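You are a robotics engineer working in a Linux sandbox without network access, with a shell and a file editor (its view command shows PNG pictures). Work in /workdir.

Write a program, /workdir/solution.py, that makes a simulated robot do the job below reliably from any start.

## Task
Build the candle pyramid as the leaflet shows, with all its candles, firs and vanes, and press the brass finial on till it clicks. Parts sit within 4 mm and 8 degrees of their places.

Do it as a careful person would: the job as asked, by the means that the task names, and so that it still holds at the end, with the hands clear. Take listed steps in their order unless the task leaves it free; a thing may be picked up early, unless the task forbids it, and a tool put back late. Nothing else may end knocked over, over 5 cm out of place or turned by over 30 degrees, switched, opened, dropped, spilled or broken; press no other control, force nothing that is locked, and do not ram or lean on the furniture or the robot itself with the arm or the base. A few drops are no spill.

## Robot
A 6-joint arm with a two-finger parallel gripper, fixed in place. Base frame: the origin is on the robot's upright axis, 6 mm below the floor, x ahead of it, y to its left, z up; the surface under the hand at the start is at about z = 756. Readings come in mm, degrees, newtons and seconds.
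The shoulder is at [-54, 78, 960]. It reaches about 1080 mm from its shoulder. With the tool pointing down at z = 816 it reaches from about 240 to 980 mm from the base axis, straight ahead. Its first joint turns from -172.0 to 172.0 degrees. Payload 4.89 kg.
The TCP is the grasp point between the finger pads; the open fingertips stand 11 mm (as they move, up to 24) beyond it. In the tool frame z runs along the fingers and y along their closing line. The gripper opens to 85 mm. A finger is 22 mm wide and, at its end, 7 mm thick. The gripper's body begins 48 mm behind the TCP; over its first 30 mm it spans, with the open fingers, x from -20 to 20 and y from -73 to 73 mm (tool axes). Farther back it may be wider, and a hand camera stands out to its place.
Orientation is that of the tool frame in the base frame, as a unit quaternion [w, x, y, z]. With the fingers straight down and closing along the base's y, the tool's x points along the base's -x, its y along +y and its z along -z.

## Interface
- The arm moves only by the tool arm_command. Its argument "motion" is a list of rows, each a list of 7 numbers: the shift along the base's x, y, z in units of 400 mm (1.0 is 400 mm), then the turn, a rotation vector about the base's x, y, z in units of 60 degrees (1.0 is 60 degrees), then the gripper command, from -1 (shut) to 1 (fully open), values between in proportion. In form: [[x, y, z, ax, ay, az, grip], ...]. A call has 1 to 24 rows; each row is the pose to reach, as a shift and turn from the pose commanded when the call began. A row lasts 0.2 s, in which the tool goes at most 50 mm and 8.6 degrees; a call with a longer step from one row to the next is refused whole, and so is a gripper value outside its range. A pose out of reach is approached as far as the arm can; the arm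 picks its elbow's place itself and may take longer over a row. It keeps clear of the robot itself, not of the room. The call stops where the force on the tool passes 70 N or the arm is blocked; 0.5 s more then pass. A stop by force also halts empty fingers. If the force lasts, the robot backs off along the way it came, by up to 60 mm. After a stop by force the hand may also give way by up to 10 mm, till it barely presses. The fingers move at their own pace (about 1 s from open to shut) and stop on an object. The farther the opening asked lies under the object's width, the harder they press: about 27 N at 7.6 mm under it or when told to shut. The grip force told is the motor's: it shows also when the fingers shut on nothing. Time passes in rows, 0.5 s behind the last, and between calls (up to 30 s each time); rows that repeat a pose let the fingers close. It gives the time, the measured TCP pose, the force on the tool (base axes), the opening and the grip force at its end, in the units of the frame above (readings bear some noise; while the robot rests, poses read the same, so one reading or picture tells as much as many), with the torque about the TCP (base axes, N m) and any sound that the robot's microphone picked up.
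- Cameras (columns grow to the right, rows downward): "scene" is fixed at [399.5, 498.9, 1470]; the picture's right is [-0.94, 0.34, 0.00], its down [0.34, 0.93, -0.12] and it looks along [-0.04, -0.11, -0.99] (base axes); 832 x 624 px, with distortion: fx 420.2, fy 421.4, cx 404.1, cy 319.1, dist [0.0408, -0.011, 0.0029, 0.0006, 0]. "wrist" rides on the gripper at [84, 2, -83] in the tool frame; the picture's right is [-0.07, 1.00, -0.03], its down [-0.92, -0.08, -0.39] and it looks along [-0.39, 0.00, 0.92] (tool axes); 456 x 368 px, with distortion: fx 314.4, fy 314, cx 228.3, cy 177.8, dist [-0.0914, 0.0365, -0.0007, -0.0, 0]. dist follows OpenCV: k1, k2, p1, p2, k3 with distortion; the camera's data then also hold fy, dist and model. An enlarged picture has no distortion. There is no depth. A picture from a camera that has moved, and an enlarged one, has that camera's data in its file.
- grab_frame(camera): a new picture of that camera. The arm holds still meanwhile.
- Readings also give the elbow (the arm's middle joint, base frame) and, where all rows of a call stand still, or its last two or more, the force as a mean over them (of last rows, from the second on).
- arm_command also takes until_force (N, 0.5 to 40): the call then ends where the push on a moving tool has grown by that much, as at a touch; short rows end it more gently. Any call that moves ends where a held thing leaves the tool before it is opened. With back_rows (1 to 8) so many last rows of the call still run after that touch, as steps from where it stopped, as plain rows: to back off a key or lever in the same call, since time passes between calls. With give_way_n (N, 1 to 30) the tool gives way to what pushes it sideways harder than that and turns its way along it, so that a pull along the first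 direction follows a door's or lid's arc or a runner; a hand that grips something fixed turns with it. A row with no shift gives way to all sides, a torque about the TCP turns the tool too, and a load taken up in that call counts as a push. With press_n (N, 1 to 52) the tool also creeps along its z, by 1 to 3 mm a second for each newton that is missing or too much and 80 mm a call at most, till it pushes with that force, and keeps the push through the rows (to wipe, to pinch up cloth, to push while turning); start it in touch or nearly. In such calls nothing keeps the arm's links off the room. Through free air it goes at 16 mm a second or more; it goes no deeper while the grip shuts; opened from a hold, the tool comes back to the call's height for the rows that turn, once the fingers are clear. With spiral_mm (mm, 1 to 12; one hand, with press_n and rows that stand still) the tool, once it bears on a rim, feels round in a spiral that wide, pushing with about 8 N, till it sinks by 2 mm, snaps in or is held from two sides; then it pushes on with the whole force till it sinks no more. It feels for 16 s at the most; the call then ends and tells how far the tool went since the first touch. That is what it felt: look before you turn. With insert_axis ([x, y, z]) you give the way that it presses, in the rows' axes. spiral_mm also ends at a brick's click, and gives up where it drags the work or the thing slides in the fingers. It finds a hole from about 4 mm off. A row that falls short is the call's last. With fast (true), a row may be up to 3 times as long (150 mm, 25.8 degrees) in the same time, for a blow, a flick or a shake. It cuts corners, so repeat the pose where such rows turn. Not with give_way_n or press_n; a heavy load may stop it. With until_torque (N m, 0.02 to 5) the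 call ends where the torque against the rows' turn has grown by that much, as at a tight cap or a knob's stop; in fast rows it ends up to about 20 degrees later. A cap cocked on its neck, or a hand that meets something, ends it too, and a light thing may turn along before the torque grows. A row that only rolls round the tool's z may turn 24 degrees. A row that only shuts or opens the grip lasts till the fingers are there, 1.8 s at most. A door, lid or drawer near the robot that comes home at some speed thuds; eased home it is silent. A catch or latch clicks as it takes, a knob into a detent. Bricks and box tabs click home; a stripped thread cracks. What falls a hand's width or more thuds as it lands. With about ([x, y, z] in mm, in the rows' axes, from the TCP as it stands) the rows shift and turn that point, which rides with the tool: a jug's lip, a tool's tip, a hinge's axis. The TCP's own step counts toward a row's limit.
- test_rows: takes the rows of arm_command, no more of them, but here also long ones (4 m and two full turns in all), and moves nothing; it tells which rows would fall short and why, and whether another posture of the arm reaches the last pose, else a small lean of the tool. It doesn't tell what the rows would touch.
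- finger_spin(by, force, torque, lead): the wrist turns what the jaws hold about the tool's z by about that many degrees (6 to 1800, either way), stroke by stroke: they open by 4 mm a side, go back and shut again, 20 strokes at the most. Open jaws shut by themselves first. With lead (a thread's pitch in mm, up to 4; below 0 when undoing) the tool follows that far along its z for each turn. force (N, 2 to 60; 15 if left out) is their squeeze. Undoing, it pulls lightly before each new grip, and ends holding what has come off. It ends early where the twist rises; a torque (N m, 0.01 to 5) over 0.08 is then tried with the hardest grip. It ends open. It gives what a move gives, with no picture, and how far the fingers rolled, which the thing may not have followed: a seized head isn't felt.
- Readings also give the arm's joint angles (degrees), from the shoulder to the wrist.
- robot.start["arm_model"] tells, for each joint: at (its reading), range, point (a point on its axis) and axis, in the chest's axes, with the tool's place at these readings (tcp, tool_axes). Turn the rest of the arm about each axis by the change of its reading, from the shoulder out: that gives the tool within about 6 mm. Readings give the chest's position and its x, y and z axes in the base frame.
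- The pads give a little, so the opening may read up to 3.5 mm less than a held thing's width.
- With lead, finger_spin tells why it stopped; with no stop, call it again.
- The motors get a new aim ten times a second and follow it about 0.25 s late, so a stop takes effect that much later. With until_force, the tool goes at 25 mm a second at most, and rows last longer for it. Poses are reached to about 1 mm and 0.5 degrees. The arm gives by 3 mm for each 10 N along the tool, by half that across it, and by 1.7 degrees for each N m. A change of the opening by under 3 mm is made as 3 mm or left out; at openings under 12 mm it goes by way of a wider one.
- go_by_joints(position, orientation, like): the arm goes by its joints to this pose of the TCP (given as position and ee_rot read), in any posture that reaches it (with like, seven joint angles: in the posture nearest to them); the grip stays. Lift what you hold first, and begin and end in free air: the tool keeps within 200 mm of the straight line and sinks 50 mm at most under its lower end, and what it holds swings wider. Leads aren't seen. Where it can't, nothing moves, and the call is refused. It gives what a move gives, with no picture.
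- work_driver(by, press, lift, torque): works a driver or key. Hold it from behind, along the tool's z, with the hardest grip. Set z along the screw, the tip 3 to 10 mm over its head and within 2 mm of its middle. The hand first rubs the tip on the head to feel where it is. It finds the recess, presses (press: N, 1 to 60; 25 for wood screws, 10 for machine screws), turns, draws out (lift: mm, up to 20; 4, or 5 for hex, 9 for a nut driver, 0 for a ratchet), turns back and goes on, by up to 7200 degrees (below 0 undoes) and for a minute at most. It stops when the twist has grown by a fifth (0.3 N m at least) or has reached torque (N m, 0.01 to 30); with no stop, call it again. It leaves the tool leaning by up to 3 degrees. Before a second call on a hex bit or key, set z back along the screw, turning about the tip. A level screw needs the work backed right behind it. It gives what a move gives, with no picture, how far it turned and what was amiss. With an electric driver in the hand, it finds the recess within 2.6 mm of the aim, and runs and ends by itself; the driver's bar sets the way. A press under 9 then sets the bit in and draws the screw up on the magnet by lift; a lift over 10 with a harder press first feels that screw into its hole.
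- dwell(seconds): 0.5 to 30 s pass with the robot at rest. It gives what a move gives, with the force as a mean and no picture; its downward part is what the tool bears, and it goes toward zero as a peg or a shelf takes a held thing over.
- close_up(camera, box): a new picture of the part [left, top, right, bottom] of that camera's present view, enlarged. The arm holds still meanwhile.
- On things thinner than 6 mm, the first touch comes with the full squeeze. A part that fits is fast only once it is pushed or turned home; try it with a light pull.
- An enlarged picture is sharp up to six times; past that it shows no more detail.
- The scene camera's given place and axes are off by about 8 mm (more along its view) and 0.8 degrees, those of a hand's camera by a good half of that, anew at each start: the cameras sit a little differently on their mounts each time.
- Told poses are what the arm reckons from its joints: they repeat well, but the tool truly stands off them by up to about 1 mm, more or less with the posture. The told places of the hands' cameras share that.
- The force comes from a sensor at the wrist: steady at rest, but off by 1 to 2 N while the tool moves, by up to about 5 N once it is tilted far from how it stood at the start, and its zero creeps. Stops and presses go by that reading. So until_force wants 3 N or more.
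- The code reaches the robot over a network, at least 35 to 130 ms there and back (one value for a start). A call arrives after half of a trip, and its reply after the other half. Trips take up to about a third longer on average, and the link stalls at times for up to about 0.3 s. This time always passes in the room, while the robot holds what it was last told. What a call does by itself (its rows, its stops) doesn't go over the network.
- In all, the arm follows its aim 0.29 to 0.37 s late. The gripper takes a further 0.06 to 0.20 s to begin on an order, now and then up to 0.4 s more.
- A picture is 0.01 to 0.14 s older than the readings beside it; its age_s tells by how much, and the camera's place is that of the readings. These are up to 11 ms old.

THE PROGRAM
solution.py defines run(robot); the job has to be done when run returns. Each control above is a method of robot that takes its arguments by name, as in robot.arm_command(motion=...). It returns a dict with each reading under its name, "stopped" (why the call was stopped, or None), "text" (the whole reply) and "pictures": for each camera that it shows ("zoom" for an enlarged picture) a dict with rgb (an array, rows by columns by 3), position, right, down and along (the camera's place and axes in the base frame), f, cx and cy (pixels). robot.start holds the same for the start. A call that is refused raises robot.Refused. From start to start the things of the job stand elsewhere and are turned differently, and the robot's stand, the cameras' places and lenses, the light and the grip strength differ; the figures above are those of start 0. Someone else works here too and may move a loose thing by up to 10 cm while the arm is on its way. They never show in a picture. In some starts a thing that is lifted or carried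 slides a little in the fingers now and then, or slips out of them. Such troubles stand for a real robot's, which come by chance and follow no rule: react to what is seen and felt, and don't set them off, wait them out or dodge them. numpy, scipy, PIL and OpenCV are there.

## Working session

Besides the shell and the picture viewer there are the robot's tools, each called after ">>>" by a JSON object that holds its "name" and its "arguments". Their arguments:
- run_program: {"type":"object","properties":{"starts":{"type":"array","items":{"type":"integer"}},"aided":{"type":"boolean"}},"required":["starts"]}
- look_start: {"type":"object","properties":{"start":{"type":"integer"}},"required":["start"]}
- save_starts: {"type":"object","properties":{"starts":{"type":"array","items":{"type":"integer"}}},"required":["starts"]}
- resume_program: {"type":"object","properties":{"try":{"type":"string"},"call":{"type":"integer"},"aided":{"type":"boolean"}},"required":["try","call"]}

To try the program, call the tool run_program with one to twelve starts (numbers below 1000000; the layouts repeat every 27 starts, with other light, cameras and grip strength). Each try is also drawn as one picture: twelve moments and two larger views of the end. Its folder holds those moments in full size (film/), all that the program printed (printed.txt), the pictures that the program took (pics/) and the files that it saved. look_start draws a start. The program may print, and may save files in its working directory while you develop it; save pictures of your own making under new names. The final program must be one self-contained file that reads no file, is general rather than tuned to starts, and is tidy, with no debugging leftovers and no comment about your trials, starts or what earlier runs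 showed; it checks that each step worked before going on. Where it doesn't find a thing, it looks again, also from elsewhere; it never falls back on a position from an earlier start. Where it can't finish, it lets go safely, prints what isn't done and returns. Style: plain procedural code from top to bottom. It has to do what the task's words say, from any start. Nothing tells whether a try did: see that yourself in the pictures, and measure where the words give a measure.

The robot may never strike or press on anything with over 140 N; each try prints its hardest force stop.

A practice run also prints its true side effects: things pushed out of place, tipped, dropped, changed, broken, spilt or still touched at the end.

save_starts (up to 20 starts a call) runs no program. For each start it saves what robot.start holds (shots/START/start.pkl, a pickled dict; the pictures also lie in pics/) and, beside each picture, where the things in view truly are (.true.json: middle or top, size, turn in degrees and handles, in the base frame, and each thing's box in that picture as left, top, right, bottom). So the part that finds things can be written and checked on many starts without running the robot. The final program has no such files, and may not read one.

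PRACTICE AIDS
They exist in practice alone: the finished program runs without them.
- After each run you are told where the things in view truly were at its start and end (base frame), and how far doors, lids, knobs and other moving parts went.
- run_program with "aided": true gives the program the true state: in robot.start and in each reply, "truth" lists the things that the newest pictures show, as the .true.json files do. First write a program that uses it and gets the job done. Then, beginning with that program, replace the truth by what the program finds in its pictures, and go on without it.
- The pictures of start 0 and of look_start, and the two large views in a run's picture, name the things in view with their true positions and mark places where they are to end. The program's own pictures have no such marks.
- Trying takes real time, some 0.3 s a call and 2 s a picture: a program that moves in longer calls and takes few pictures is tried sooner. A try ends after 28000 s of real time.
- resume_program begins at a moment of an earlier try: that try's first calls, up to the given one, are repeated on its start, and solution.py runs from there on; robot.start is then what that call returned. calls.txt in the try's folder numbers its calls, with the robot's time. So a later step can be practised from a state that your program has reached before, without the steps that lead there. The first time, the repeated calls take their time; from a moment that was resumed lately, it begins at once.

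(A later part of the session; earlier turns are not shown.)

```bash
cd /workdir && cat src/20_shapes.py src/40_fit.py; cat dev/lib.py dev/t_drop.py dev/x_lay.py
```

```text
# ---------------------------------------------------------------- shapes

def circle(radius, x=0.0, y=0.0):
    angles = np.radians(np.arange(0, 360, 7.5))
    return np.c_[np.cos(angles), np.sin(angles)] * radius + [x, y]


def oblong(x0, x1, y0, y1):
    return np.array([[x0, y0], [x1, y0], [x1, y1], [x0, y1]], float)


def rounded(length, width, radius):
    corners = oblong(length / 2 - radius, radius - length / 2, width / 2 - radius, radius - width / 2)
    return np.vstack([np.roll(circle(radius, *corner), -12 * k, 0)[:13:2] for k, corner in enumerate(corners)])


def ring(outline, z):
    return np.c_[outline, np.full(len(outline), z)]


def prism(outline, bottom, top):
    """A solid is a stack of rings."""
    return np.array([ring(outline, bottom), ring(outline, top)])


def lathe(profile, x=0.0, y=0.0):
    return np.array([ring(circle(radius, x, y), z) for radius, z in profile])


def spread(starts, ends, step):
    """Points spread evenly over line segments, the segment of each and the length that it stands for."""
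    counts = np.ceil(norm(ends - starts) / step).astype(int)
    which = np.repeat(np.arange(len(starts)), counts)
    share = (np.arange(len(which)) - (counts.cumsum() - counts)[which] + 0.5) / counts[which]
    return starts[which] + (ends - starts)[which] * share[:, None], which, norm(ends - starts)[which] / counts[which]


def solid_edges(rings):
    """All edges of a solid: their ends and the normals of the two faces that meet there."""
    onward = np.roll(rings, -1, 1)
    walls = unit(np.cross((onward - rings)[:-1], np.diff(rings, axis=0)))
    lid = np.broadcast_to(unit(np.cross(rings[0], onward[0]).sum(0)), rings[:1].shape)
    faces = np.vstack([-lid, walls, lid])
    return np.vstack([np.stack([rings, onward, faces[:-1], faces[1:]], 2).reshape(-1, 4, 3),
                      np.stack([rings[:-1], rings[1:], walls, np.roll(walls, 1, 1)], 2).swapaxes(0, 1).reshape(-1, 4, 3)])


def make_shape(solids, holes=(), scale=1.0, step=1.0):
    """Edge points to fit to pictures, convex pieces that hide things, and skin points to keep clear of."""
    solids = [solid * scale for solid in solids]
    edges = [solid_edges(solid) for solid in solids]
    plain = sum(map(len, edges))
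    for rim in holes:
        onward = np.roll(rim, -1, 0)
        facing_out = np.broadcast_to(unit(np.cross(rim, onward).sum(0)), rim.shape)
        edges.append(np.stack([rim * scale, onward * scale, facing_out, facing_out], 1))
    edges = np.vstack(edges)
    points, which, lengths = spread(edges[:, 0], edges[:, 1], step)
    planes, skin = [], []
    for solid in solids:
        solid = solid[:, ::3 if solid.shape[1] == 48 and np.ptp(solid[..., 0]) < 40 else 1]
        for pair in zip(solid, solid[1:]):
            if norm(pair[0].mean(0) - pair[1].mean(0)) > 1.6:
                planes.append(np.unique(ConvexHull(np.vstack(pair)).equations.round(4), axis=0))
        closed = np.vstack([0 * solid[:1] + solid[0].mean(0), solid, 0 * solid[:1] + solid[-1].mean(0)])
        for low, high in zip(closed, closed[1:]):
            for share in np.linspace(0, 1, 2 + int(norm(high - low).max() / (2 * step))):
                hoop = low + (high - low) * share
                skin += [hoop, spread(hoop, np.roll(hoop, -1, 0), 2 * step)[0]]
    skin = np.vstack(skin)
    skin = skin[np.unique(np.floor(skin / (3 * step)), axis=0, return_index=True)[1]]
    corners = np.vstack([solid.reshape(-1, 3) for solid in solids])
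    corners = corners[ConvexHull(corners).vertices]
    middle = (corners.min(0) + corners.max(0)) / 2
    return {"points": points, "lengths": lengths, "along": unit(edges[:, 1] - edges[:, 0])[which],
            "faces": edges[which, 2:], "sharp": (angle_between(edges[:, 2], edges[:, 3]) > 35)[which],
            "rim": which >= plain, "planes": np.vstack(planes), "pieces": np.cumsum([0, *map(len, planes[:-1])]),
            "skin": skin, "corners": corners, "middle": middle, "radius": norm(corners - middle).max()}


# The kit at its full size; the base tells the size of the one on the table.
CUPS = [(94, 48), (-94, 48), (94, -48), (-94, -48)]
POSTS = [(68, 0), (-68, 0)]
FIR_SEATS = [turn(Z * angle) @ shift(35, 0, 8) for angle in (0, 120, 240)]
VANE_SEATS = [turn(Z * angle) @ shift(23, 0, 16) for angle in (0, 180, 60, 240, 120, 300)]
# Mat, base and racks are one piece. Places on the mat count from its middle; a rack has a size and a place.
MAT, MAT_THICKNESS, BASE_PLACE = (359, 164), 8, np.array([0, 45, 18])
RACKS = {"vane rack": ((36, 290, 14.5), (-221, 0)), "fir rack": ((26, 140, 7.8), (160, -65)),
         "candle rack": ((28, 171, 15.6), (225, -49.5)), "pillar rack": ((28, 150, 14.3), (300, -60))}
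PILLAR = [(4.3, 0), (5.5, 1.5), (5.5, 15), (9.5, 15), (9.5, 29), (5.9, 33), (8.5, 39), (5.9, 44.5), (9, 53)]
PROFILES = {
    "cup": [(16, 0), (16, 0.6), (9.8, 0.6), (9.8, 14.1)],
    "pin": [(12.7, 0), (12.7, 3), (3, 3), (3, 13.6), (1.8, 15)],
    "candle": [(5.5, 0), (7, 1.5), (7, 69.6), (3, 74.1), (0.7, 74.1), (0.7, 81.1)],
    "turntable": [(50, 0), (50, 8), (10.5, 8), (10.5, 34)],
    "fir": [(1.7, 0), (3, 1.3), (3, 7), (11.5, 7), (11.5, 19), (6.5, 28), (9.5, 28), (4, 40), (6.8, 40), (0.6, 55)],
    "shaft": [(3.5, 0), (5, 1.5), (5, 47.6), (7.5, 50), (7.5, 70), (5, 72), (5, 115), (3, 115), (3, 142), (2.2, 143)],
    "pillar": PILLAR + [(radius, 130 - z) for radius, z in PILLAR[::-1]],
    "hub": [(31.8, 0), (31.8, 16)],
    "finial": [(9, 0), (9, 23.9), (3.9, 29.1), (0.6, 36)],
}
BLADE = [(20.9, 8), (82.6, 20), (88.1, 16.9), (93.8, 2.2)]
ROUND = ("candle", "fir", "shaft", "pillar", "finial")
LYING = dict.fromkeys(ROUND, 90) | {"fir": 103}  # how far a round part is tipped when it lies
VANE_ROLL = -30  # how a loose vane comes to rest about its length
# Colours as log(red / green) and log(blue / green): the palest and the deepest shade, and the tolerance.
COLOURS = {"red": ((1.4, 0), (2.2, 0.3), 0.55), "green": ((-0.5, -0.45), (-0.8, -0.7), 0.3),
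           "white": ((0, 0), (0.02, -0.04), 0.12), "orange": ((0.37, -0.38), (0.72, -0.72), 0.22),
           "pale": ((0.05, -0.24), (0.2, -0.52), 0.15), "honey": ((0.15, -0.42), (0.6, -0.85), 0.22),
           "brass": ((0.2, -0.85), (0.45, -2), 0.4)}
PAINT = {"candle": "red", "fir": "green", "turntable": "white", "shaft": "honey", "vane": "pale", "finial": "brass",
         "leaflet": "white", **dict.fromkeys(("base", "pillar", "crossbar", "hub"), "orange")}
FAINT = {"finial": 0.6, "fir": 0.8, "pillar": 0.8}  # the share of their edges that show
STEPS = {"candle": 4, "turntable": 1, "fir": 3, "shaft": 1, "pillar": 2, "crossbar": 1, "hub": 1, "vane": 6, "finial": 1}
PERIOD = {"turntable": 120, "hub": 60, "crossbar": 180}


def kit_solids():
    """For each kind of thing, its solids and the rims of its holes."""
    square = ring(oblong(-1, 1, -1, 1) * 3.33, 0)
    hub_holes = [ring(circle(3.35), 16)] + [carry(seat, square) for seat in VANE_SEATS]
    kit = {kind: ([lathe(PROFILES[kind])], []) for kind in ("candle", "fir", "shaft", "pillar")}
    kit["base"] = ([prism(rounded(229.6, 137.8, 16), -17, 0), lathe(PROFILES["pin"])]
                   + [lathe(PROFILES["cup"], *cup) for cup in CUPS],
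                   [ring(circle(5.8, *post), 0) for post in POSTS] + [ring(circle(7.3, *cup), 14.1) for cup in CUPS])
    kit["turntable"] = ([lathe(PROFILES["turntable"])],
                        [ring(circle(5.15), 34)] + [carry(seat, ring(circle(3.25), 0)) for seat in FIR_SEATS])
    kit["crossbar"] = ([prism(rounded(167.7, 25.8, 11.7), 0, 12)],
                       [ring(circle(5.2), 12)] + [ring(circle(5.7, *post), 12) for post in POSTS])
    kit["hub"] = ([lathe(PROFILES["hub"])], hub_holes)
    kit["vane"] = ([prism(oblong(-4.2, 30.4, -5.9, 5.9), 0, 10), prism(oblong(-3, 3, -3, 3), -10.4, 0),
                    carry(shift(z=5) @ turn(X * 27.5), prism([(x, -y) for x, y in BLADE] + BLADE[::-1], -1, 1))], [])
    kit["finial"] = ([lathe(PROFILES["finial"])], [ring(circle(3.3), 0)[::-1]])
    for kind, ((length, width, height), _) in RACKS.items():
        kit[kind] = ([prism(rounded(length, width, 4), 0, height)], [])
    return kit


def make_shapes(scale):
    S["scale"] = scale
    S["shapes"] = {kind: make_shape(solids, holes, scale) for kind, (solids, holes) in kit_solids().items()}
    S["shapes"]["leaflet"] = make_shape([prism(oblong(-202, 202, 0, 290), -3, 0)], step=3)


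@functools.cache
def surface(kind):
    """Points close together all over a part."""
    return make_shape(*kit_solids()[kind], S["scale"], 0.3)["skin"]


def fingertip(width):
    """How far the fingertips stand beyond the TCP at this opening."""
    return np.sqrt(57.15 ** 2 - (width / 2 - 6) ** 2) - 33.15


def finger_boxes(width):
    """Pad, its support and the links of the finger on the tool's +y side, each as its low and its high corner."""
    y, z = width / 2, fingertip(width)
    outer_link = np.linspace((y + 33, z - 42), (min(62.5 + 0.27 * y, 69), -54 - 0.55 * y), 5)
    return np.array([[(-11, y, z - 37.5), (11, y + 7, z)], [(-7.5, y + 7, z - 40), (7.5, y + 13.5, z - 6.5)],
                     [(-14, y + 1, z - 60), (14, y + 25, z - 37)], [(-19.5, y + 1, -95), (19.5, y + 16, z - 42)],
                     *([(-15, y + 1, -95), (15, *corner)] for corner in outer_link)])


@functools.cache
def hand_shape(width):
    boxes = [prism(oblong(low[0] - 1, high[0] + 1, low[1] - 0.6, high[1] + 1), low[2], high[2] + 1)
             for low, high in finger_boxes(width)]
    return make_shape(boxes + [carry(turn(Z * 180), box) for box in boxes], step=20)


def new_thing(kind, pose):
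    return {"kind": kind, "pose": pose, "shape": S["shapes"][kind], "built": False}


def middle_of(thing):
    return carry(thing["pose"], thing["shape"]["middle"])


def corners_of(thing):
    return carry(thing["pose"], thing["shape"]["corners"])


def others(*left_out):
    return [thing for thing in S["things"] if all(thing is not one for one in left_out)]


def depth_in(thing, points):
    """How deep the points lie inside the thing; outside it this is negative."""
    shape = thing["shape"]
    heights = carry(inv(thing["pose"]), points) @ shape["planes"][:, :3].T + shape["planes"][:, 3]
    return -np.maximum.reduceat(heights, shape["pieces"], 1).min(1)


# ---------------------------------------------------------------- fitting shapes to pictures

ONE = np.float32(100)  # large maps are kept as whole numbers, in which this stands for 1


def hidden(view, points, things):
    """Which of the points the things or the fingers hide from the camera."""
    eye = view["eye"][:3, 3]
    covered = np.zeros(len(points), bool)
    sights = unit(points - eye)
    for thing in [*things, {"pose": view["tool"], "shape": hand_shape(round(view["width"] * 2) / 2)}]:
        shape, offset = thing["shape"], middle_of(thing) - eye
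        near = ~covered & (offset @ offset - (sights @ offset) ** 2 < shape["radius"] ** 2)
        if near.any():
            planes = (shape["planes"] @ inv(thing["pose"])).astype(np.float32)
            here = points[near].astype(np.float32) @ planes[:, :3].T + (planes[:, 3] + np.float32(0.15))
            rise = (eye - points[near]).astype(np.float32) @ planes[:, :3].T
            crossing = -here / np.where(rise == 0, np.float32(1e-9), rise)
            enters = np.maximum.reduceat(np.where(rise < 0, crossing, 0), shape["pieces"], 1)
            leaves = np.minimum.reduceat(np.where(rise >= 0, crossing, 1), shape["pieces"], 1)
            covered[near] = (enters < leaves).any(1)
    return covered


def visible_edges(view, thing, around, most=260):
    """Indices of the thing's edge points that show in the picture, and how surely each shows."""
    shape = thing["shape"]
    to_eye = carry(inv(thing["pose"]), view["eye"][:3, 3]) - shape["points"]
    front = np.einsum("ijk,ik->ij", shape["faces"], to_eye) > 0
    outline = front[:, 0] != front[:, 1]
    chosen = np.flatnonzero(outline | front[:, 0] & (shape["sharp"] | shape["rim"]))
    spots, depth = project(view, carry(thing["pose"], shape["points"][chosen]))
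    seen = in_picture(view, spots) & (depth > 20)
    chosen, depth = chosen[seen], depth[seen]
    pixels = shape["lengths"][chosen] * norm(np.cross(shape["along"][chosen], unit(to_eye[chosen]))) * view["f"] / depth
    chosen = chosen[np.diff(np.floor(np.r_[0, pixels.cumsum()] / max(2.0, pixels.sum() / most))) > 0]
    chosen = chosen[~hidden(view, carry(thing["pose"], shape["points"][chosen]), [thing, *around])]
    return chosen, np.where(outline | shape["rim"], 1.0, 0.5)[chosen]


def slopes(view):
    """The picture's brightness, and the slopes of it and of two colour differences to the right and downward."""
    if "slopes" not in view:
        mix = np.float32([[0.33, 0.34, 0.33], [0.9, -0.9, 0], [0.4, 0.4, -0.8]])
        image = cv2.GaussianBlur(view["rgb"].astype(np.float32) @ mix.T, (0, 0), 0.6 if view["f"] < 600 else 1.0)
        view["slopes"] = (np.uint8(image[..., 0]),
                          *(np.int16(cv2.Sobel(image, -1, *way, scale=ONE / 8)) for way in ((1, 0), (0, 1))))
    return view["slopes"]


def find_edges(view, points, along, reach):
    """For each edge point, the clearest picture edges beside it: their offsets (mm) along a normal and their clarity."""
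    brightness, right, down = slopes(view)
    spots, depth = project(view, points)
    normal = unit(np.cross(points - view["eye"][:3, 3], along))
    across = (normal @ view["eye"][:3, :3])[:, :2]
    pixel = depth * norm(across) / view["f"]
    across = unit(across).astype(np.float32)[:, None]
    span = int(np.clip(reach / np.median(pixel), 3, 70)) + 1
    steps = np.arange(-span, span + 1)
    places = spots[:, None] + steps[:, None] * across
    gx, gy = sample(right, places) / ONE, sample(down, places) / ONE
    slope = norm(gx * across[..., :1] + gy * across[..., 1:])
    sideways = norm(gy * across[..., :1] - gx * across[..., 1:])
    before, at, after = slope[:, :-2], slope[:, 1:-1], slope[:, 2:]
    strength = np.maximum(at - 1.5 * sideways[:, 1:-1], 0) * (at > before) * (at >= after)
    strength /= 1.5 + 0.03 * sample(brightness, places[:, span - 3:span + 4:2]).mean(1, keepdims=True)
    offsets = (steps[1:-1] + np.clip((after - before) / 2 / np.maximum(2 * at - before - after, 1e-6), -1, 1))
    best = np.argsort(-strength, 1)[:, :5]
    strength = np.take_along_axis(strength, best, 1)
    return normal, np.take_along_axis(offsets, best, 1) * pixel[:, None], strength ** 2 / (1 + strength ** 2), pixel


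def gather_edges(thing, views, edges, reach):
    rows = []
    for view, (chosen, trust) in zip(views, edges):
        if len(chosen) > 5:
            points = carry(thing["pose"], thing["shape"]["points"][chosen])
            along = thing["shape"]["along"][chosen] @ thing["pose"][:3, :3].T
            rows.append((points, trust / max(1, len(chosen) / 60), *find_edges(view, points, along, reach)))
    return [np.concatenate(column) for column in zip(*rows)]


def fit(thing, views, slack=(5, 5, 5, 8, 8, 8), reach=3.0, frame=None, around=(), growth=0.0):
    """A copy of the thing, moved so that its edges lie on those in the pictures.

    slack says how far it may be off along and about the axes of the frame; growth does so for its size.
    The copy's "support" is the share of its visible edges that were found.
    """
    frame = shift(*middle_of(thing)) if frame is None else frame
    stiffness = 1 / np.maximum(np.r_[slack[:3], np.radians(slack[3:]), growth], 1e-6) ** 2
    start, found, change = thing["pose"], dict(thing, support=0.0, shown=0.0), np.zeros(7)
    reaches = [r for r in reach / 1.7 ** np.arange(6) if r > 0.6] + [0.5, 0.5]
    for stage, tolerance in enumerate(reaches):
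        if stage % 2 == 0:
            edges = [visible_edges(view, found, around) for view in views]
        columns = gather_edges(found, views, edges, 1.6 * tolerance)
        if not columns:
            return dict(thing, support=0.0, shown=0.0)
        points, trust, normal, offsets, clarity, pixel = columns
        local, normal = carry(inv(frame), points) - change[:3], normal @ frame[:3, :3]
        jacobian = np.c_[normal, np.cross(local, normal), (local * normal).sum(1)]
        width, step, rows = np.hypot(0.6 * tolerance, 0.7 * pixel)[:, None], np.zeros(7), np.arange(len(points))
        for _ in range(4):
            merit = clarity / (1 + ((offsets - (jacobian @ step)[:, None]) / width) ** 2 / 2) ** 2
            best = merit.argmax(1)
            weight = trust * merit[rows, best] / (0.3 ** 2 + (0.7 * pixel) ** 2)
            step = np.linalg.solve(jacobian.T * weight @ jacobian + np.diag(stiffness),
                                   jacobian.T * weight @ offsets[rows, best] - stiffness * change)
        change += step
        moved = shift(*change[:3]) @ turn(np.degrees(change[3:6])) @ np.diag([*[1 + change[6]] * 3, 1])
        found.update(pose=frame @ moved @ inv(frame) @ start, shown=trust.sum(),
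                     support=trust @ merit[rows, best] / trust.sum())
    return found


def calibrate(views):
    """Finds how the hand camera truly sits from points that several pictures share, and returns those points."""
    sift = cv2.SIFT_create(1500, contrastThreshold=0.01, enable_precise_upscale=True)
    rays, marks = [], []
    for view in views:
        keys, descriptions = sift.detectAndCompute(cv2.cvtColor(view["rgb"], cv2.COLOR_RGB2GRAY), None)
        rays.append(ring((np.reshape([key.pt for key in keys], (-1, 2)) - view["centre"]) / view["f"], 1))
        marks.append(descriptions)
    pairs, sights = [], []
    for i, j in itertools.combinations([k for k in range(len(views)) if len(rays[k]) > 10], 2):
        matches = [a for a, b in cv2.BFMatcher().knnMatch(marks[i], marks[j], k=2) if a.distance < 0.7 * b.distance]
        for match in sorted(matches, key=lambda m: m.distance)[:200]:
            pairs.append((i, j))
            sights.append((rays[i][match.queryIdx], rays[j][match.trainIdx]))
    pairs, sights, tools = np.array(pairs), unit(np.array(sights)), np.array([view["tool"] for view in views])

    def mount(change):
        return S["told mount"] @ shift(*change[:3]) @ turn(change[3:] / 6)

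    def meet(change):
        eyes = (tools @ mount(change))[pairs]
        a, b = np.einsum("npij,npj->pni", eyes[..., :3, :3], sights)
        apart, normal = eyes[:, 1, :3, 3] - eyes[:, 0, :3, 3], np.cross(a, b)
        miss = 400 * (normal * apart).sum(1) / np.maximum(np.hypot(norm(np.cross(apart, a)), norm(np.cross(apart, b))), 1)
        distance = (np.cross(apart, b) * normal).sum(1) / np.maximum(norm(normal), 1e-6) ** 2
        return miss, eyes[:, 0, :3, 3] + a * distance[:, None], norm(normal)

    change = np.zeros(6)
    for limit, spread_px in ((20, 3), (4, 0.7), (1.2, 0.3)):
        miss, points, parallax = meet(change)
        good = (abs(miss) < limit) & (abs(points[:, 2] - TABLE_HEIGHT - 80) < 140) & (parallax > 0.15)
        pairs, sights = pairs[good], sights[good]
        change = least_squares(lambda c: np.r_[meet(c)[0], c / 30], change, loss="cauchy", f_scale=spread_px).x
    S["mount"] = mount(change)
    for view in views:
        view["eye"] = view["tool"] @ S["mount"]
    return meet(change)[1]


import glob,pickle,json,time,sys,os
for _f in sorted(glob.glob('/workdir/src/*.py')): exec(compile(open(_f).read(),_f,'exec'))
np.set_printoptions(suppress=True,linewidth=200,precision=2)
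def load0(start):
    D=pickle.load(open(sorted(glob.glob(f'/workdir/runs/*_start{start}/survey.pkl'))[-1],'rb')); S.clear(); S.update(D['S']); return D
def mont(ims,cols,w=456,out='/workdir/dev/a.png',names=None):
    ims=[cv2.resize(i,(w,int(i.shape[0]*w/i.shape[1])),interpolation=cv2.INTER_AREA) for i in ims]; h=max(i.shape[0] for i in ims)
    M=np.zeros((h*(-(-len(ims)//cols)),w*cols,3),np.uint8)
    for k,i in enumerate(ims):
        i=np.ascontiguousarray(i); cv2.putText(i,str(names[k] if names else k),(3,12),0,0.42,(255,255,0),1,cv2.LINE_AA)
        M[h*(k//cols):h*(k//cols)+i.shape[0],w*(k%cols):w*(k%cols+1)]=i
    cv2.imwrite(out,M[...,::-1])
def loadc(start):
    """calibrated survey"""
    D=pickle.load(open(f'/workdir/cache/c{start}.pkl','rb')); S.clear(); S.update(D['S']); [v.update(distance=330) for v in D['V']+D['B']]; return D
def pmap(f,xs):
    import multiprocessing as mp
    cv2.setNumThreads(1)
    with mp.Pool(2) as p: return p.map(f,xs,1)
def overlay(view,things,around=(),k=2,crop=None):
    im=cv2.resize(view['rgb'],None,fx=k,fy=k,interpolation=cv2.INTER_CUBIC)
    for t in things:
        ch,tr=visible_edges(view,t,[a for a in around if a is not t],500)
        for p,w in zip(project(view,carry(t['pose'],t['shape']['points'][ch]))[0],tr):
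            cv2.circle(im,tuple((((p+.5)*k-.5)*16).astype(int).tolist()),12,(0,255,0) if w==1 else (0,255,255),-1,cv2.LINE_AA,4)
    if crop is not None:
        p=project(view,corners_of(crop))[0]*k; c=(p.min(0)+p.max(0))/2; r=int(np.ptp(p,axis=0).max()*.6+8*k)
        im=cv2.getRectSubPix(im,(2*r,2*r),tuple(np.clip(c,0,np.array(im.shape[1::-1])-1).tolist()))
    return im
shapes=make_shapes
def loads(start):
    D=loadc(start); S.update(pickle.load(open(f'/workdir/cache/s{start}.pkl','rb'))); return D
def best_views(V,t,n):
    ok=[v for v in V if in_picture(v,project(v,middle_of(t)[None])[0],20)[0] and not hidden(v,middle_of(t)[None],[])[0]]
    return sorted(ok,key=lambda v:norm(v['eye'][:3,3]-middle_of(t)))[:n]
def upto(s,kind):
    D=loads(s); S.update(dice=np.random.default_rng(0),setbacks=0,held=None)
    for f in (grasps,surface,hand_boxes,hand_corners): f.cache_clear()
    for k in STEPS:
        if k==kind: break
        for n,t in enumerate(loose(k)): t.update(pose=seat_pose(k,n),seat=n,built=True)
    return D
def desc(g): T=g['tool']; return f"c{g['cost']:.0f} p{np.degrees(np.arcsin(T[0,2])):.0f} r{np.degrees(np.arctan2(T[1,2],-T[2,2])):.0f} tip{carry(T,Z*fingertip(g['width'])).round(1)} w{g['width']:.1f}"
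def why(t,poses,G=None,n=4,stage='taken'):
    pts=near_obstacles(t,poses); R=[]
    for g in G or grasps(t['kind']):
        g=dict(g[stage],cost=g['cost'])
        T=poses@g['tool']; c=strain(T)
        for k in np.flatnonzero(c<np.inf):
            w=g['width']; cs=carry(T[k],np.vstack([hand_corners(round(w)),hand_corners(round(w+PLAY))])); gr=over_ground(cs).min()
            if gr<0: R.append((gr-1,gr,0,0,0,g,T[k])); continue
            b=pts[pts[:,2]>cs[:,2].min()]
            a=min(gap(T[k],w,pts),gap(T[k],w+PLAY,pts)); room=min(gap(shift(*way_out(T[k])*r)@T[k],w+PLAY,b) for r in (0,12,28,50,80)) if a>0 else 0
            ag=arm_gap(T[k],b) if room>0 else 0
            R.append((min(gr,a,room,ag/10)+.01*min(gr,2),gr,a,room,ag,g,T[k]))
    print(' reachable',len(R))
    for r in sorted(R,key=lambda r:-r[0])[:n]: print('  ground %.1f gap %.1f room %.1f arm %.0f'%r[1:5],desc(r[5]),'lean %.0f'%angle_between(r[6][:3,2],-Z))
def state(run,call):
    S.clear(); S.update(pickle.load(open(glob.glob(f'/workdir/runs/{run}*/st/{call}.pkl')[0],'rb'))); make_shapes(S['scale'])
    for f in (grasps,surface,hand_boxes,hand_corners): f.cache_clear()
    for t in S['things'] + S['lost']: t['shape'] = S['shapes'][t['kind']]
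    S['base'] = S['things'][0]
def uv(t): return carry(inv(S['ground']),middle_of(t)).round()
exec(open('/workdir/dev/t_plan.py').read())
def drop(s):
    rng=np.random.default_rng(s+int(os.environ.get('SEED',0))); msg=f'{s}({s%27})'; t0=time.time()
    for kind in os.environ.get('K','candle fir shaft pillar').split():
        upto(s,kind); F=loose(kind); t=F[0]; seats=rng.permutation(STEPS[kind])
        for f,m in zip(F[1:],seats): f.update(pose=seat_pose(kind,m),seat=int(m),built=True)
        rest=lying_vane(rng.choice([-30,-30,150,60])) if kind=='vane' else resting(kind,turn(Y*LYING.get(kind,0)))
        tree=cKDTree(obstacles(t))
        while True:
            t['pose']=S['ground']@shift(rng.uniform(-250,280),rng.uniform(-130,110))@turn(Z*rng.uniform(0,360))@rest
            if tree.query(carry(t['pose'],t['shape']['skin']))[0].min()>3 and has_room(t,others(t)): break
        msg+=f' {kind[:3]}{uv(t)[:2].astype(int)}>{seats[-1]}:'
        for _ in range(5):
            if loose(kind) and not msg.endswith('NONE,'): msg+=step(kind)
        msg+='!'*len(loose(kind))
    print(msg+f' t{time.time()-t0:.0f}',flush=True)
pmap(drop,[int(a) for a in sys.argv[1:]] or range(108,135))

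_add_part = add_part
def add_part(kind):
    if kind == 'fir' and not S.get('xlaid'):
        t = min(loose('fir'), key=lambda t: (lambda p: p['cost'] if p else 999)(plan_part(t)))
        measure(t, facing(middle_of(t)))
        c = plan_to_spot(t, free_spots(t, resting('fir', turn(Y*103))))
        S['xlaid'] = True
        if c:
            log_plan(t, c); relay(t, c); t['laid'] = False; return
    _add_part(kind)
```

```bash
cd /workdir && cat src/45_search.py src/72_push.py; cat dev/v.py dev/hooks.py
```

```text
# ---------------------------------------------------------------- searching pictures for things

CELL = 2.5
LEVELS = np.r_[-8:44:4, 44:190:8]  # heights over the mat at which the pictures are laid on one another
TOPS = {"base": 0, "turntable": 8, "crossbar": 12, "hub": 16} | {kind: size[2] for kind, (size, _) in RACKS.items()}


def likeness(view, colour):
    """How well each pixel matches one of the kit's colours, from 0 to 1. Brass must also outshine what is round it."""
    if colour not in view:
        pale, deep, tolerance = map(np.float32, COLOURS[colour])
        logs = np.log(view["rgb"] + np.float32(6))
        offset = logs[..., [0, 2]] - logs[..., 1:2] - pale
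        share = np.clip(offset @ (deep - pale) / ((deep - pale) @ (deep - pale)), 0, 1)
        match = 1 / (1 + (norm(offset - share[..., None] * (deep - pale)) / tolerance) ** 4)
        if colour == "brass":
            yellow, shrink = cv2.subtract(view["rgb"][..., 1], view["rgb"][..., 2]), view["distance"] / view["f"] / 2.2
            usual = cv2.medianBlur(cv2.resize(yellow, None, fx=shrink, fy=shrink, interpolation=cv2.INTER_AREA), 21)
            match *= np.clip((np.float32(yellow) - cv2.resize(usual, yellow.shape[::-1])) / 35, 0, 1)
        view[colour] = np.uint8(255 * match)
    return view[colour] / np.float32(255)


def clues(view):
    """Per pixel: whether it is free of the fingers, its edges by their doubled compass angle, and its colour matches."""
    brightness, gx, gy = slopes(view)
    gx, gy = gx / ONE, gy / ONE
    cos2, sin2 = (gx * gx - gy * gy).sum(-1), 2 * (gx * gy).sum(-1)
    angle, slope = np.arctan2(sin2, cos2) / 2, np.hypot(cos2, sin2) ** 0.5
    across = np.stack([np.cos(angle), np.sin(angle)], -1)
    spots = np.stack(np.indices(angle.shape, np.float32)[::-1], -1)
    crest = (slope >= sample(slope, spots + across)) & (slope >= sample(slope, spots - across))
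    strength = (slope * crest / (2.5 + 0.04 * cv2.blur(np.float32(brightness), (5, 5)))) ** 3
    normal = np.float32(np.dstack([across, -((spots - view["centre"]) * across).sum(-1) / view["f"]]))
    normal = normal @ np.float32(inv(S["ground"]) @ view["eye"])[:3, :3].T
    compass = 2 * np.arctan2(normal[..., 1], normal[..., 0])
    blur = 1.6 * view["f"] / 330
    edges = np.dstack([np.cos(compass), np.sin(compass)]) * (strength / (1 + strength))[..., None]
    free = np.ones(angle.shape, np.uint8)
    for (low, high), side in itertools.product(finger_boxes(view["width"]), (1, -1)):
        corners = np.array(list(itertools.product(*zip(low - 1.5, high + 1.5)))) * [1, side, 1]
        cv2.fillConvexPoly(free, cv2.convexHull(project(view, carry(view["tool"], corners))[0].astype(np.int32)), 0)
    layers = [free, cv2.GaussianBlur(edges, (0, 0), blur) * 2.3 * blur, *(likeness(view, colour) for colour in COLOURS)]
    return np.dstack([np.int16(np.round(layer * ONE)) for layer in layers]) * free[..., None]


def stack_clues(views, low, high, levels=LEVELS):
    """The mean of all pictures' clues for each level and each cell of a patch of the ground."""
    size = np.ceil((np.array(high) - low) / CELL).astype(int)
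    total = np.zeros((len(levels), size[1], size[0], 3 + len(COLOURS)), np.int16)
    for view in views:
        lens = np.array([[view["f"], 0, view["centre"][0]], [0, view["f"], view["centre"][1]], [0, 0, 1]])
        picture = clues(view)
        for layer, z in zip(total, levels):
            to_picture = lens @ (inv(view["eye"]) @ S["ground"] @ shift(*low, z))[:3, [0, 1, 3]] * [CELL, CELL, 1]
            layer += cv2.warpPerspective(picture, to_picture, size, flags=cv2.INTER_LINEAR | cv2.WARP_INVERSE_MAP)
    for layer in total:
        layer[:] = np.round(layer / (layer[..., :1] / ONE + 0.2))
    cells = np.stack(np.indices(size[::-1])[::-1], -1) * CELL + low
    return {"clues": total, "levels": np.array(levels), "cells": cells, "frame": S["ground"]}


def clue_maps(stack, colour):
    """The two maps of edges and the map of one colour, for all levels."""
    return [stack["clues"][..., channel] / ONE for channel in (1, 2, 3 + list(COLOURS).index(colour))]


def correlate(stack, maps, points, weights):
    """For each cell, the weighted sum of one clue's maps at the points, were their origin in that cell."""
    rows, columns = maps.shape[1:]
    total = np.zeros((rows, columns), np.float32)
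    levels = abs(points[:, 2:] - stack["levels"]).argmin(1)
    for (x, y), k, weight in zip(np.round(points[:, :2] / CELL).astype(int), levels, np.float32(weights)):
        total[max(0, -y):rows - max(0, y), max(0, -x):columns - max(0, x)] += (
            maps[k, max(0, y):rows + min(0, y), max(0, x):columns + min(0, x)] * weight)
    return total


def scan(stack, kind, rests, allowed, count, yaws):
    """The likeliest poses of a kind of thing that rests in one of the given ways in the allowed cells."""
    shape, (cosines, sines, paint) = S["shapes"][kind], clue_maps(stack, PAINT[kind])
    best, which, poses = np.zeros(allowed.shape, np.float32), np.zeros(allowed.shape, int), []
    skin = shape["skin"][np.linspace(0, len(shape["skin"]) - 1, 29).astype(int)]
    for rest in rests:
        upward = shape["faces"] @ rest[2, :3] > 0.05
        chosen = np.flatnonzero((upward[:, 0] != upward[:, 1]) | upward[:, 0] & (shape["sharp"] | shape["rim"]))
        lengths = (shape["lengths"] * (1 + shape["rim"]))[chosen].cumsum()
        chosen = chosen[np.searchsorted(lengths, np.arange(0.5, 47) / 47 * lengths[-1])]
        for yaw in yaws if kind not in ROUND or rest[2, 2] < 0.99 else [0]:
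            pose = turn(Z * yaw) @ shift(*-carry(rest, shape["middle"])[:2]) @ rest
            points = carry(pose, shape["points"][chosen])
            compass = 2 * np.radians(bearing(pose[:3, :3] @ shape["along"][chosen].T) + 90)
            edges = correlate(stack, cosines, points, np.cos(compass)) + correlate(stack, sines, points, np.sin(compass))
            colour = correlate(stack, paint, carry(pose, skin), np.ones(len(skin)))
            score = (edges / len(points) + 0.1) * (colour / len(skin) + 0.1)
            which[score > best] = len(poses)
            best = np.maximum(best, score)
            poses.append(pose)
    best = (best - 0.8 * cv2.blur(best, (9, 9))) * allowed  # wood grain scores all over, a thing only where it is
    peaks = sorted(zip(*np.nonzero((best == cv2.dilate(best, np.ones((7, 7)))) & (best > 0.015))), key=lambda at: -best[at])
    return [(best[at], stack["frame"] @ shift(*stack["cells"][at]) @ poses[which[at]]) for at in peaks[:count]]


def resting(kind, rotation):
    """The pose, so turned, in which the thing just touches the plane z = 0."""
    return shift(z=-carry(rotation, S["shapes"][kind]["corners"])[:, 2].min()) @ rotation


def lying_vane(roll):
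    poses = [resting("vane", turn(Y * pitch) @ turn(X * roll)) for pitch in range(-15, 16)]
    return min(poses, key=lambda pose: carry(pose, [35, 0, 5])[2])


def rest_groups(kind):
    """The ways in which a kind of thing may rest, in groups from the usual to the rare."""
    if kind == "vane":
        return [[resting(kind, turn(Y * 3))], [lying_vane(roll) for roll in range(-90, 91, 22)],
                [lying_vane(roll) for roll in range(110, 251, 28)]]
    if kind in ROUND:
        tilts = [[0], [90, 103], [75, 60, 45, 25, 120]]
        return [[resting(kind, turn(Y * tilt)) for tilt in group] for group in tilts]
    leaning = [turn(Y * (7 if kind == "crossbar" else 14)) @ turn(Z * spin) for spin in
               {"crossbar": (0,), "hub": (0, 30), "turntable": (0, 40, 80)}[kind]]
    over = {"crossbar": turn(X * 90), "hub": turn(Y * 90), "turntable": turn(Y * 147)}[kind]
    return [[np.eye(4)], [resting(kind, rotation) for rotation in leaning], [resting(kind, over)]]


def judge(thing, views, around):
    """Gives a fitted thing its merit, from 0 to 1, by its edges and its colour."""
    skin = thing["shape"]["skin"]
    points = carry(thing["pose"], skin[np.linspace(0, len(skin) - 1, 97).astype(int)])
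    matches = [0.0]
    for view in views:
        spots = project(view, points)[0]
        seen = in_picture(view, spots)
        seen[seen] = ~hidden(view, points[seen], around)
        if seen.any():
            matches += list(sample(likeness(view, PAINT[thing["kind"]]), spots[None, seen])[0])
    edges = thing["support"] / FAINT.get(thing["kind"], 1) * min(1, thing["shown"] / 20)
    in_use = thing["built"] or S["held"] is not None
    return dict(thing, merit=edges * np.clip(np.mean(matches) / 0.6, 0.75 * in_use, 1))


def overlap(a, b):
    if norm(middle_of(a) - middle_of(b)) > a["shape"]["radius"] + b["shape"]["radius"]:
        return False
    same = a["kind"] == b["kind"]
    return (depth_in(b, carry(a["pose"], a["shape"]["skin"][::3])) > (-3 if same else -0.5)).mean() > 0.33


def has_room(thing, around, play=12.0):
    """Whether a thing can be where it is thought to: neither that deep in the ground nor in one of the things round it."""
    corners = corners_of(thing)
    sunk = S["ground"][2, 3] - corners[:, 2] - MAT_THICKNESS * (beyond_mat(corners) > -8)
    return sunk.max() < play and not any(overlap(thing, other) for other in around)


def accept(guesses, enough, sure=0.55):
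    """Takes the best guesses for what is missing. One that is not sure has to stand a closer look first.

    The turntable's brass boss can pass for the finial till the turntable is found.
    """
    for guess in sorted(guesses, key=lambda one: -one["merit"]):
        if guess["merit"] > enough and missing(guess["kind"]) and has_room(guess, S["things"]):
            if guess["merit"] > sure or measure(guess, facing(middle_of(guess))):
                S["things"] = others(*(finial for finial in loose("finial") if overlap(finial, guess))) + [guess]
                continue
            for twin in guesses:
                if norm(middle_of(twin) - middle_of(guess)) < 8 and abs(twin["pose"][:3, 2] @ guess["pose"][:3, 2]) > 0.9:
                    twin["merit"] *= twin["kind"] != guess["kind"]


def floors(stack):
    """The heights over the mat at which a part may have come to rest, each with its cells."""
    cells = carry(S["ground"], np.dstack([stack["cells"], np.zeros(stack["cells"].shape[:2])]))
    found = {0: beyond_mat(cells) < 25, -MAT_THICKNESS: beyond_mat(cells) > -25}
    for thing in S["things"]:
        local = carry(inv(level(thing["pose"])), cells)[..., :2]
        if thing["kind"] == "leaflet":
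            found[-MAT_THICKNESS] &= (abs(local - [0, 200]) > 195).any(-1)
        elif thing["kind"] in TOPS:
            height = 8 * round(((thing["pose"] - S["ground"])[2, 3] + TOPS[thing["kind"]]) / 8)
            extent = thing["shape"]["corners"][:, :2].max(0) + (80 if thing["kind"] == "hub" and built("vane") else 20)
            found[height] = found.get(height, False) | (abs(local) < extent).all(-1)
    return [(height, allowed) for height, allowed in found.items() if allowed.any()]


def search(kinds, views, low, high):
    """Adds to the known things those that are missing, as far as the pictures show them on this patch of ground."""
    stack, leads, guesses = stack_clues(views, low, high), {}, []
    for rarity, enough in enumerate((0.55, 0.33, 0.24)):
        for kind in filter(missing, kinds):
            period = PERIOD.get(kind, 360) if rarity == 0 else 360
            yaws = np.arange(0, period, np.clip(200 // S["shapes"][kind]["radius"], 2, 10))
            rests, count = rest_groups(kind)[rarity], 12 + 3 * missing(kind)
            scans = [found for height, allowed in floors(stack)
                     for found in scan(stack, kind, shift(z=height) @ rests, allowed, count, yaws)]
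            leads[kind, rarity] = [new_thing(kind, pose) for _, pose in sorted(scans, key=lambda found: -found[0])]
        for (kind, _), waiting in leads.items():
            fresh = [thing for thing in waiting if missing(kind) and has_room(thing, S["things"])]
            guesses += [judge(fit(thing, views, (5, 5, 4, 10, 10, 10), around=S["things"]), views, S["things"])
                        for thing in fresh[:2 * missing(kind) + 3]]
            waiting[:] = fresh[2 * missing(kind) + 3:]
        accept(guesses, enough)


def missing(kind):
    return STEPS.get(kind, 1) - sum(thing["kind"] == kind for thing in S["things"])


# ---------------------------------------------------------------- making room by pushing

EASY_REACH = 880  # how far from the shoulder the hand can still point any way


def ease(pose, kind, points):
    """How well a part in this pose lies for taking: by the room round its best hold, less for being far off."""
    holds = carry(pose, [(x * S["scale"], 0, z * S["scale"]) for x, z, _, _ in HOLDS[kind] if z > 0])
    room = norm((points[points[:, 2] > holds[:, 2].min() - 4, None] - holds)[..., :2]).min(0, initial=38)
    return (8 * np.sqrt(room) - 0.3 * np.maximum(0, norm((holds - S["shoulder"])[:, :2]) - EASY_REACH)).max()


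def pushed(thing, point, way, length):
    """The poses that a thing goes through, every 5 mm, while a fingertip pushes that point of it along the ground."""
    pose, middle, poses = thing["pose"], middle_of(thing), []
    footprint = norm((carry(pose, thing["shape"]["skin"]) - middle)[:, :2]).mean()
    for _ in range(0, length, 5):
        lever = np.cross(Z, point - middle)
        step = shift(*way * 5) @ turn_about(point, Z * np.degrees(5 * lever @ way / (footprint ** 2 + lever @ lever)))
        pose, middle, point = step @ pose, carry(step, middle), carry(step, point)
        poses.append(pose)
    return poses


def pushes(part):
    """Pushes on the part from all sides, with what each gains for taking it."""
    outline = corners_of(part)[ConvexHull(corners_of(part)[:, :2]).vertices] * [1, 1, 0]
    points, sides, _ = spread(outline, np.roll(outline, -1, 0), 15)
    in_way, fixed = near_obstacles(part, part["pose"][None]), obstacles(part)
    fixed = fixed[norm(fixed - middle_of(part)) < part["shape"]["radius"] + 110]
    now, off_mat = ease(part["pose"], part["kind"], fixed), max(0, beyond_mat(middle_of(part)) + 15)
    for point, way in zip(points, np.cross(Z, unit(np.roll(outline, -1, 0) - outline))[sides]):
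        for count, pose in enumerate(pushed(part, point, way, 70 if part["kind"] == "crossbar" else 25), 1):
            if (depth_in(dict(part, pose=pose), in_way).max(initial=0) > 2.5 or norm(turn_between(part["pose"], pose)) > 35
                    or beyond_mat(carry(pose, part["shape"]["middle"])) > off_mat):
                break
            yield {"gain": ease(pose, part["kind"], fixed) - now - 0.3 * count, "point": point, "way": way,
                   "length": 5 * count + 3, "result": pose}


def pushing_pose(part, push):
    """The pose of the shut hand, 3 mm short of the part, from which it can make this push; or None."""
    point, way = push["point"], push["way"]
    own = carry(part["pose"], np.vstack([part["shape"]["skin"], part["shape"]["points"]]))
    points, outward = near_obstacles(part, part["pose"][None]), unit((point - S["shoulder"]) * [1, 1, 0])
    for height, lean, spin in itertools.product((2 - MAT_THICKNESS * S["scale"], 2, 9), range(0, 45, 8), (0, 180, 90, 270)):
        tool = turn(np.cross(outward, Z) * lean) @ pointing_down(bearing(way) + spin) @ shift(z=-fingertip(0))
        tool = shift(*point[:2], S["ground"][2, 3] + height - carry(tool, hand_corners(round(PLAY)))[:, 2].min()) @ tool
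        if strain(np.array([shift(*-way * 8) @ tool]))[0] < np.inf:
            backed_off = (shift(*-way * back) @ tool for back in range(8, 45))
            start = next((pose for pose in backed_off if gap(pose, 0, own) > 2.5), tool)
            path = np.array([shift(*way * done) @ start for done in np.linspace(0, push["length"], 5)])
            bites = 0 < gap(start, 0, own - 2.5 * Z) < min(gap(start, 0, own) + 1.7, 5.5)
            if bites and strain(path).max() < np.inf and all(crowding(pose, 0, points, 20) < 20 for pose in path):
                return start
    return None


def plan_push(part):
    """A push after which the part lies better for taking; or None."""
    would_tip = part["kind"] in ROUND and abs(part["pose"][2, 2]) > 0.9
    if would_tip or part.get("pushes", 0) > 3:
        return None
    for push in sorted((push for push in pushes(part) if push["gain"] > 2), key=lambda option: -option["gain"]):
        start = pushing_pose(part, push)
        if start is not None:
            return dict(push, start=start)
    return None


"""v.py RUN COLS WIDTH n[:view][r] ... -> dev/a.png ; r = raw"""
exec(open('/workdir/dev/lib.py').read())
def getd(run,n):
    d=pickle.load(open(glob.glob(f'/workdir/runs/{run}*/d/{int(n):03d}.pkl')[0],'rb'))
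    if S.get('scale')!=d['scale']: make_shapes(d['scale']); [f.cache_clear() for f in (grasps,surface,hand_boxes,hand_corners)]
    for t in d['things']+[d[k] for k in ('before','found') if k in d]: t['shape']=S['shapes'][t['kind']]
    S.update(ground=d['ground'],things=d['things'],base=d['things'][0],lost=[],held=None)
    if 'found' in d:
        d['me']=min((t for t in d['things'] if t['kind']==d['found']['kind']),key=lambda t:abs(t['pose']-d['before']['pose']).sum(),default=d['before']); d['around']=others(d['me'])
    if d['views']: S['mount']=inv(d['views'][0]['tool'])@d['views'][0]['eye']
    return d
if __name__=='__main__' and sys.argv[0].endswith('v.py'):
    run,cols,w=sys.argv[1],int(sys.argv[2]),int(sys.argv[3]); ims=[];nm=[]
    for a in sys.argv[4:]:
        if '_' in a: run=a; continue
        raw=a.endswith('r'); a=a.rstrip('r'); n,*k=a.split(':'); d=getd(run,n)
        for v in ([d['views'][int(k[0])]] if k else d['views']):
            T=[] if raw else [d['found']] if d['tag'] in('fit','hold') else d['things']
            ims.append(overlay(v,T,d.get('around',d['things'])+([d['me']] if 'me' in d and len(T)>1 else []))); nm.append(f"{n} {d['tag']}")
    mont(ims,cols,w,names=nm)


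import pickle, time, os
np.set_printoptions(suppress=True, linewidth=200, precision=2)
DEV = dict(n=0, t0=time.time(), t=0, calls=0)
def log(*a):
    with open('log.txt', 'a') as f: print(f"[{DEV['t']:.0f}|{time.time()-DEV['t0']:.0f}|c{DEV['calls']}]", *a, file=f)
_print = print
def print(*a, **k):
    _print(*a, **k)
    if not k: log('PRINT', *a)
class Counting:
    def __init__(s, r): s.r = r; s.Refused = r.Refused; s.start = r.start
    def __getattr__(s, n):
        def f(**k):
            DEV['calls'] += 1; return getattr(s.r, n)(**k)
        return f
def log_reply(r, o, aim, touching):
    DEV['t'] = r['time']
    extra = {k: v for k, v in r.items() if k not in ('time','position','ee_rot','force','torque','grip_width','grasp_force','joint angles','elbow','chest position','chest axes','text','pictures','stopped','mean force','truth') and not k.startswith('joints allow') and 'as much as was asked' not in str(v)}
    if o or extra or r['stopped'] or touching and S['held']:
        log('  mv', o or '', np.array(r['position']), 'e', (S['tool'] - aim)[:3, 3].round(1), 'F', S['force'], 'T', r['torque'], 'w', r['grip_width'], (r['stopped'] or '')[:60], str(extra)[:400] if extra else '')
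def slim(v): return {k: v[k] for k in ('rgb','f','centre','eye','tool','width','distance','hand') if k in v}
def bare(t): return {k: v for k, v in t.items() if k not in ('shape', 'view')}
def dump(tag, **k):
    DEV['n'] += 1; os.makedirs('d', exist_ok=True)
    pickle.dump(dict(k, tag=tag, scale=S['scale'], ground=S['ground'], things=[bare(t) for t in S['things']]), open(f"d/{DEV['n']:03d}.pkl", 'wb')); return f"#{DEV['n']}"
def delta(a, b, R=np.eye(3)):
    return f"d{(middle_of(b)-middle_of(a))@R} r{(turn_between(a['pose'], b['pose'])@R).round(1)} s{b['support']:.2f}"+(f" g{b['gain']:.2f}" if 'gain' in b else '')
def log_fit(t, f, views):
    if len(views) == 1 and views[0]['f'] < 340 and f['support'] > .3 and not t['built']: return
    log(dump('fit', views=[slim(v) for v in views], before=bare(t), found=bare(f)), 'fit', t['kind'], len(views), delta(t, f), f"m{f['merit']:.2f} n{f['shown']:.0f} tilt{angle_between(f['pose'][:3,2],Z):.1f} z{(f['pose'][2,3]-S['ground'][2,3])/S['scale']:.1f}")
def log_hold(t, firm, slid, f, views):
    R = S['tool'][:3, :3]
    log(dump('hold', views=[slim(v) for v in views], before=bare(t), found=bare(f)), 'hold', delta(t, firm, R), '| slid', delta(t, slid, R), '' if f['pose'] is firm['pose'] else 'SLID '+delta(t, f, R))
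def log_pic(t, tag):
    v = snap([t['pose'][:3, 3] if t['pose'][2, 2] > 0 else carry(t['pose'], 2*t['shape']['middle'])], {'crossbar': 90, 'hub': 45, 'turntable': 60}.get(t['kind'], 22))
    log(dump(tag, views=[slim(v)], found=bare(t), before=bare(t)), tag)
def log_search(kind, views):
    log(dump('search', views=[slim(v) for v in views]), 'search', kind, [(carry(inv(S['ground']), middle_of(t)).round(), round(float(t['merit']), 2)) for t in loose(kind)])
def log_plan(t, c):
    if 'way' in c: return log('plan push', t['kind'], f"gain {c['gain']:.0f} length {c['length']} lean {angle_between(c['start'][:3,2],-Z):.0f}", c['way'] @ S['ground'][:3, :3])
    c = dict(c, grasp=c['taken'], width=c['widths'][1]); T = t['pose'] @ c['grasp']
    log('plan', t['kind'], carry(inv(S['ground']), middle_of(t)).round(), f"cost {c['cost']:.0f} w {c['width']:.1f} lean {angle_between(T[:3,2],-Z):.0f} seat {c.get('seat')} tip", carry(c['grasp'], Z*fingertip(c['width'])).round(1))
def log_state(kind):
    st = {k: v for k, v in S.items() if k not in ('robot', 'shapes', 'things', 'base', 'lost')}
    os.makedirs('st', exist_ok=True)
    pickle.dump(dict(st, things=[bare(t) for t in S['things']], lost=[bare(t) for t in S['lost']]), open(f"st/{DEV['calls']}.pkl", 'wb')); log('=====', kind)
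_run = run
def run(robot):
    robot = Counting(robot)
    if robot.start['time'] < 1: return _run(robot)
    path = open('/workdir/dev/resume.txt').read().strip(); S.update(pickle.load(open(path, 'rb')), robot=robot); make_shapes(S['scale'])
    DEV['calls'] = int(os.path.basename(path)[:-4])
    for t in S['things'] + S['lost']: t['shape'] = S['shapes'][t['kind']]
    S['base'] = S['things'][0]; note(robot.start); build(); recover(); print('end', [k for k in STEPS if free_seats(k)], S['clicked'])
```

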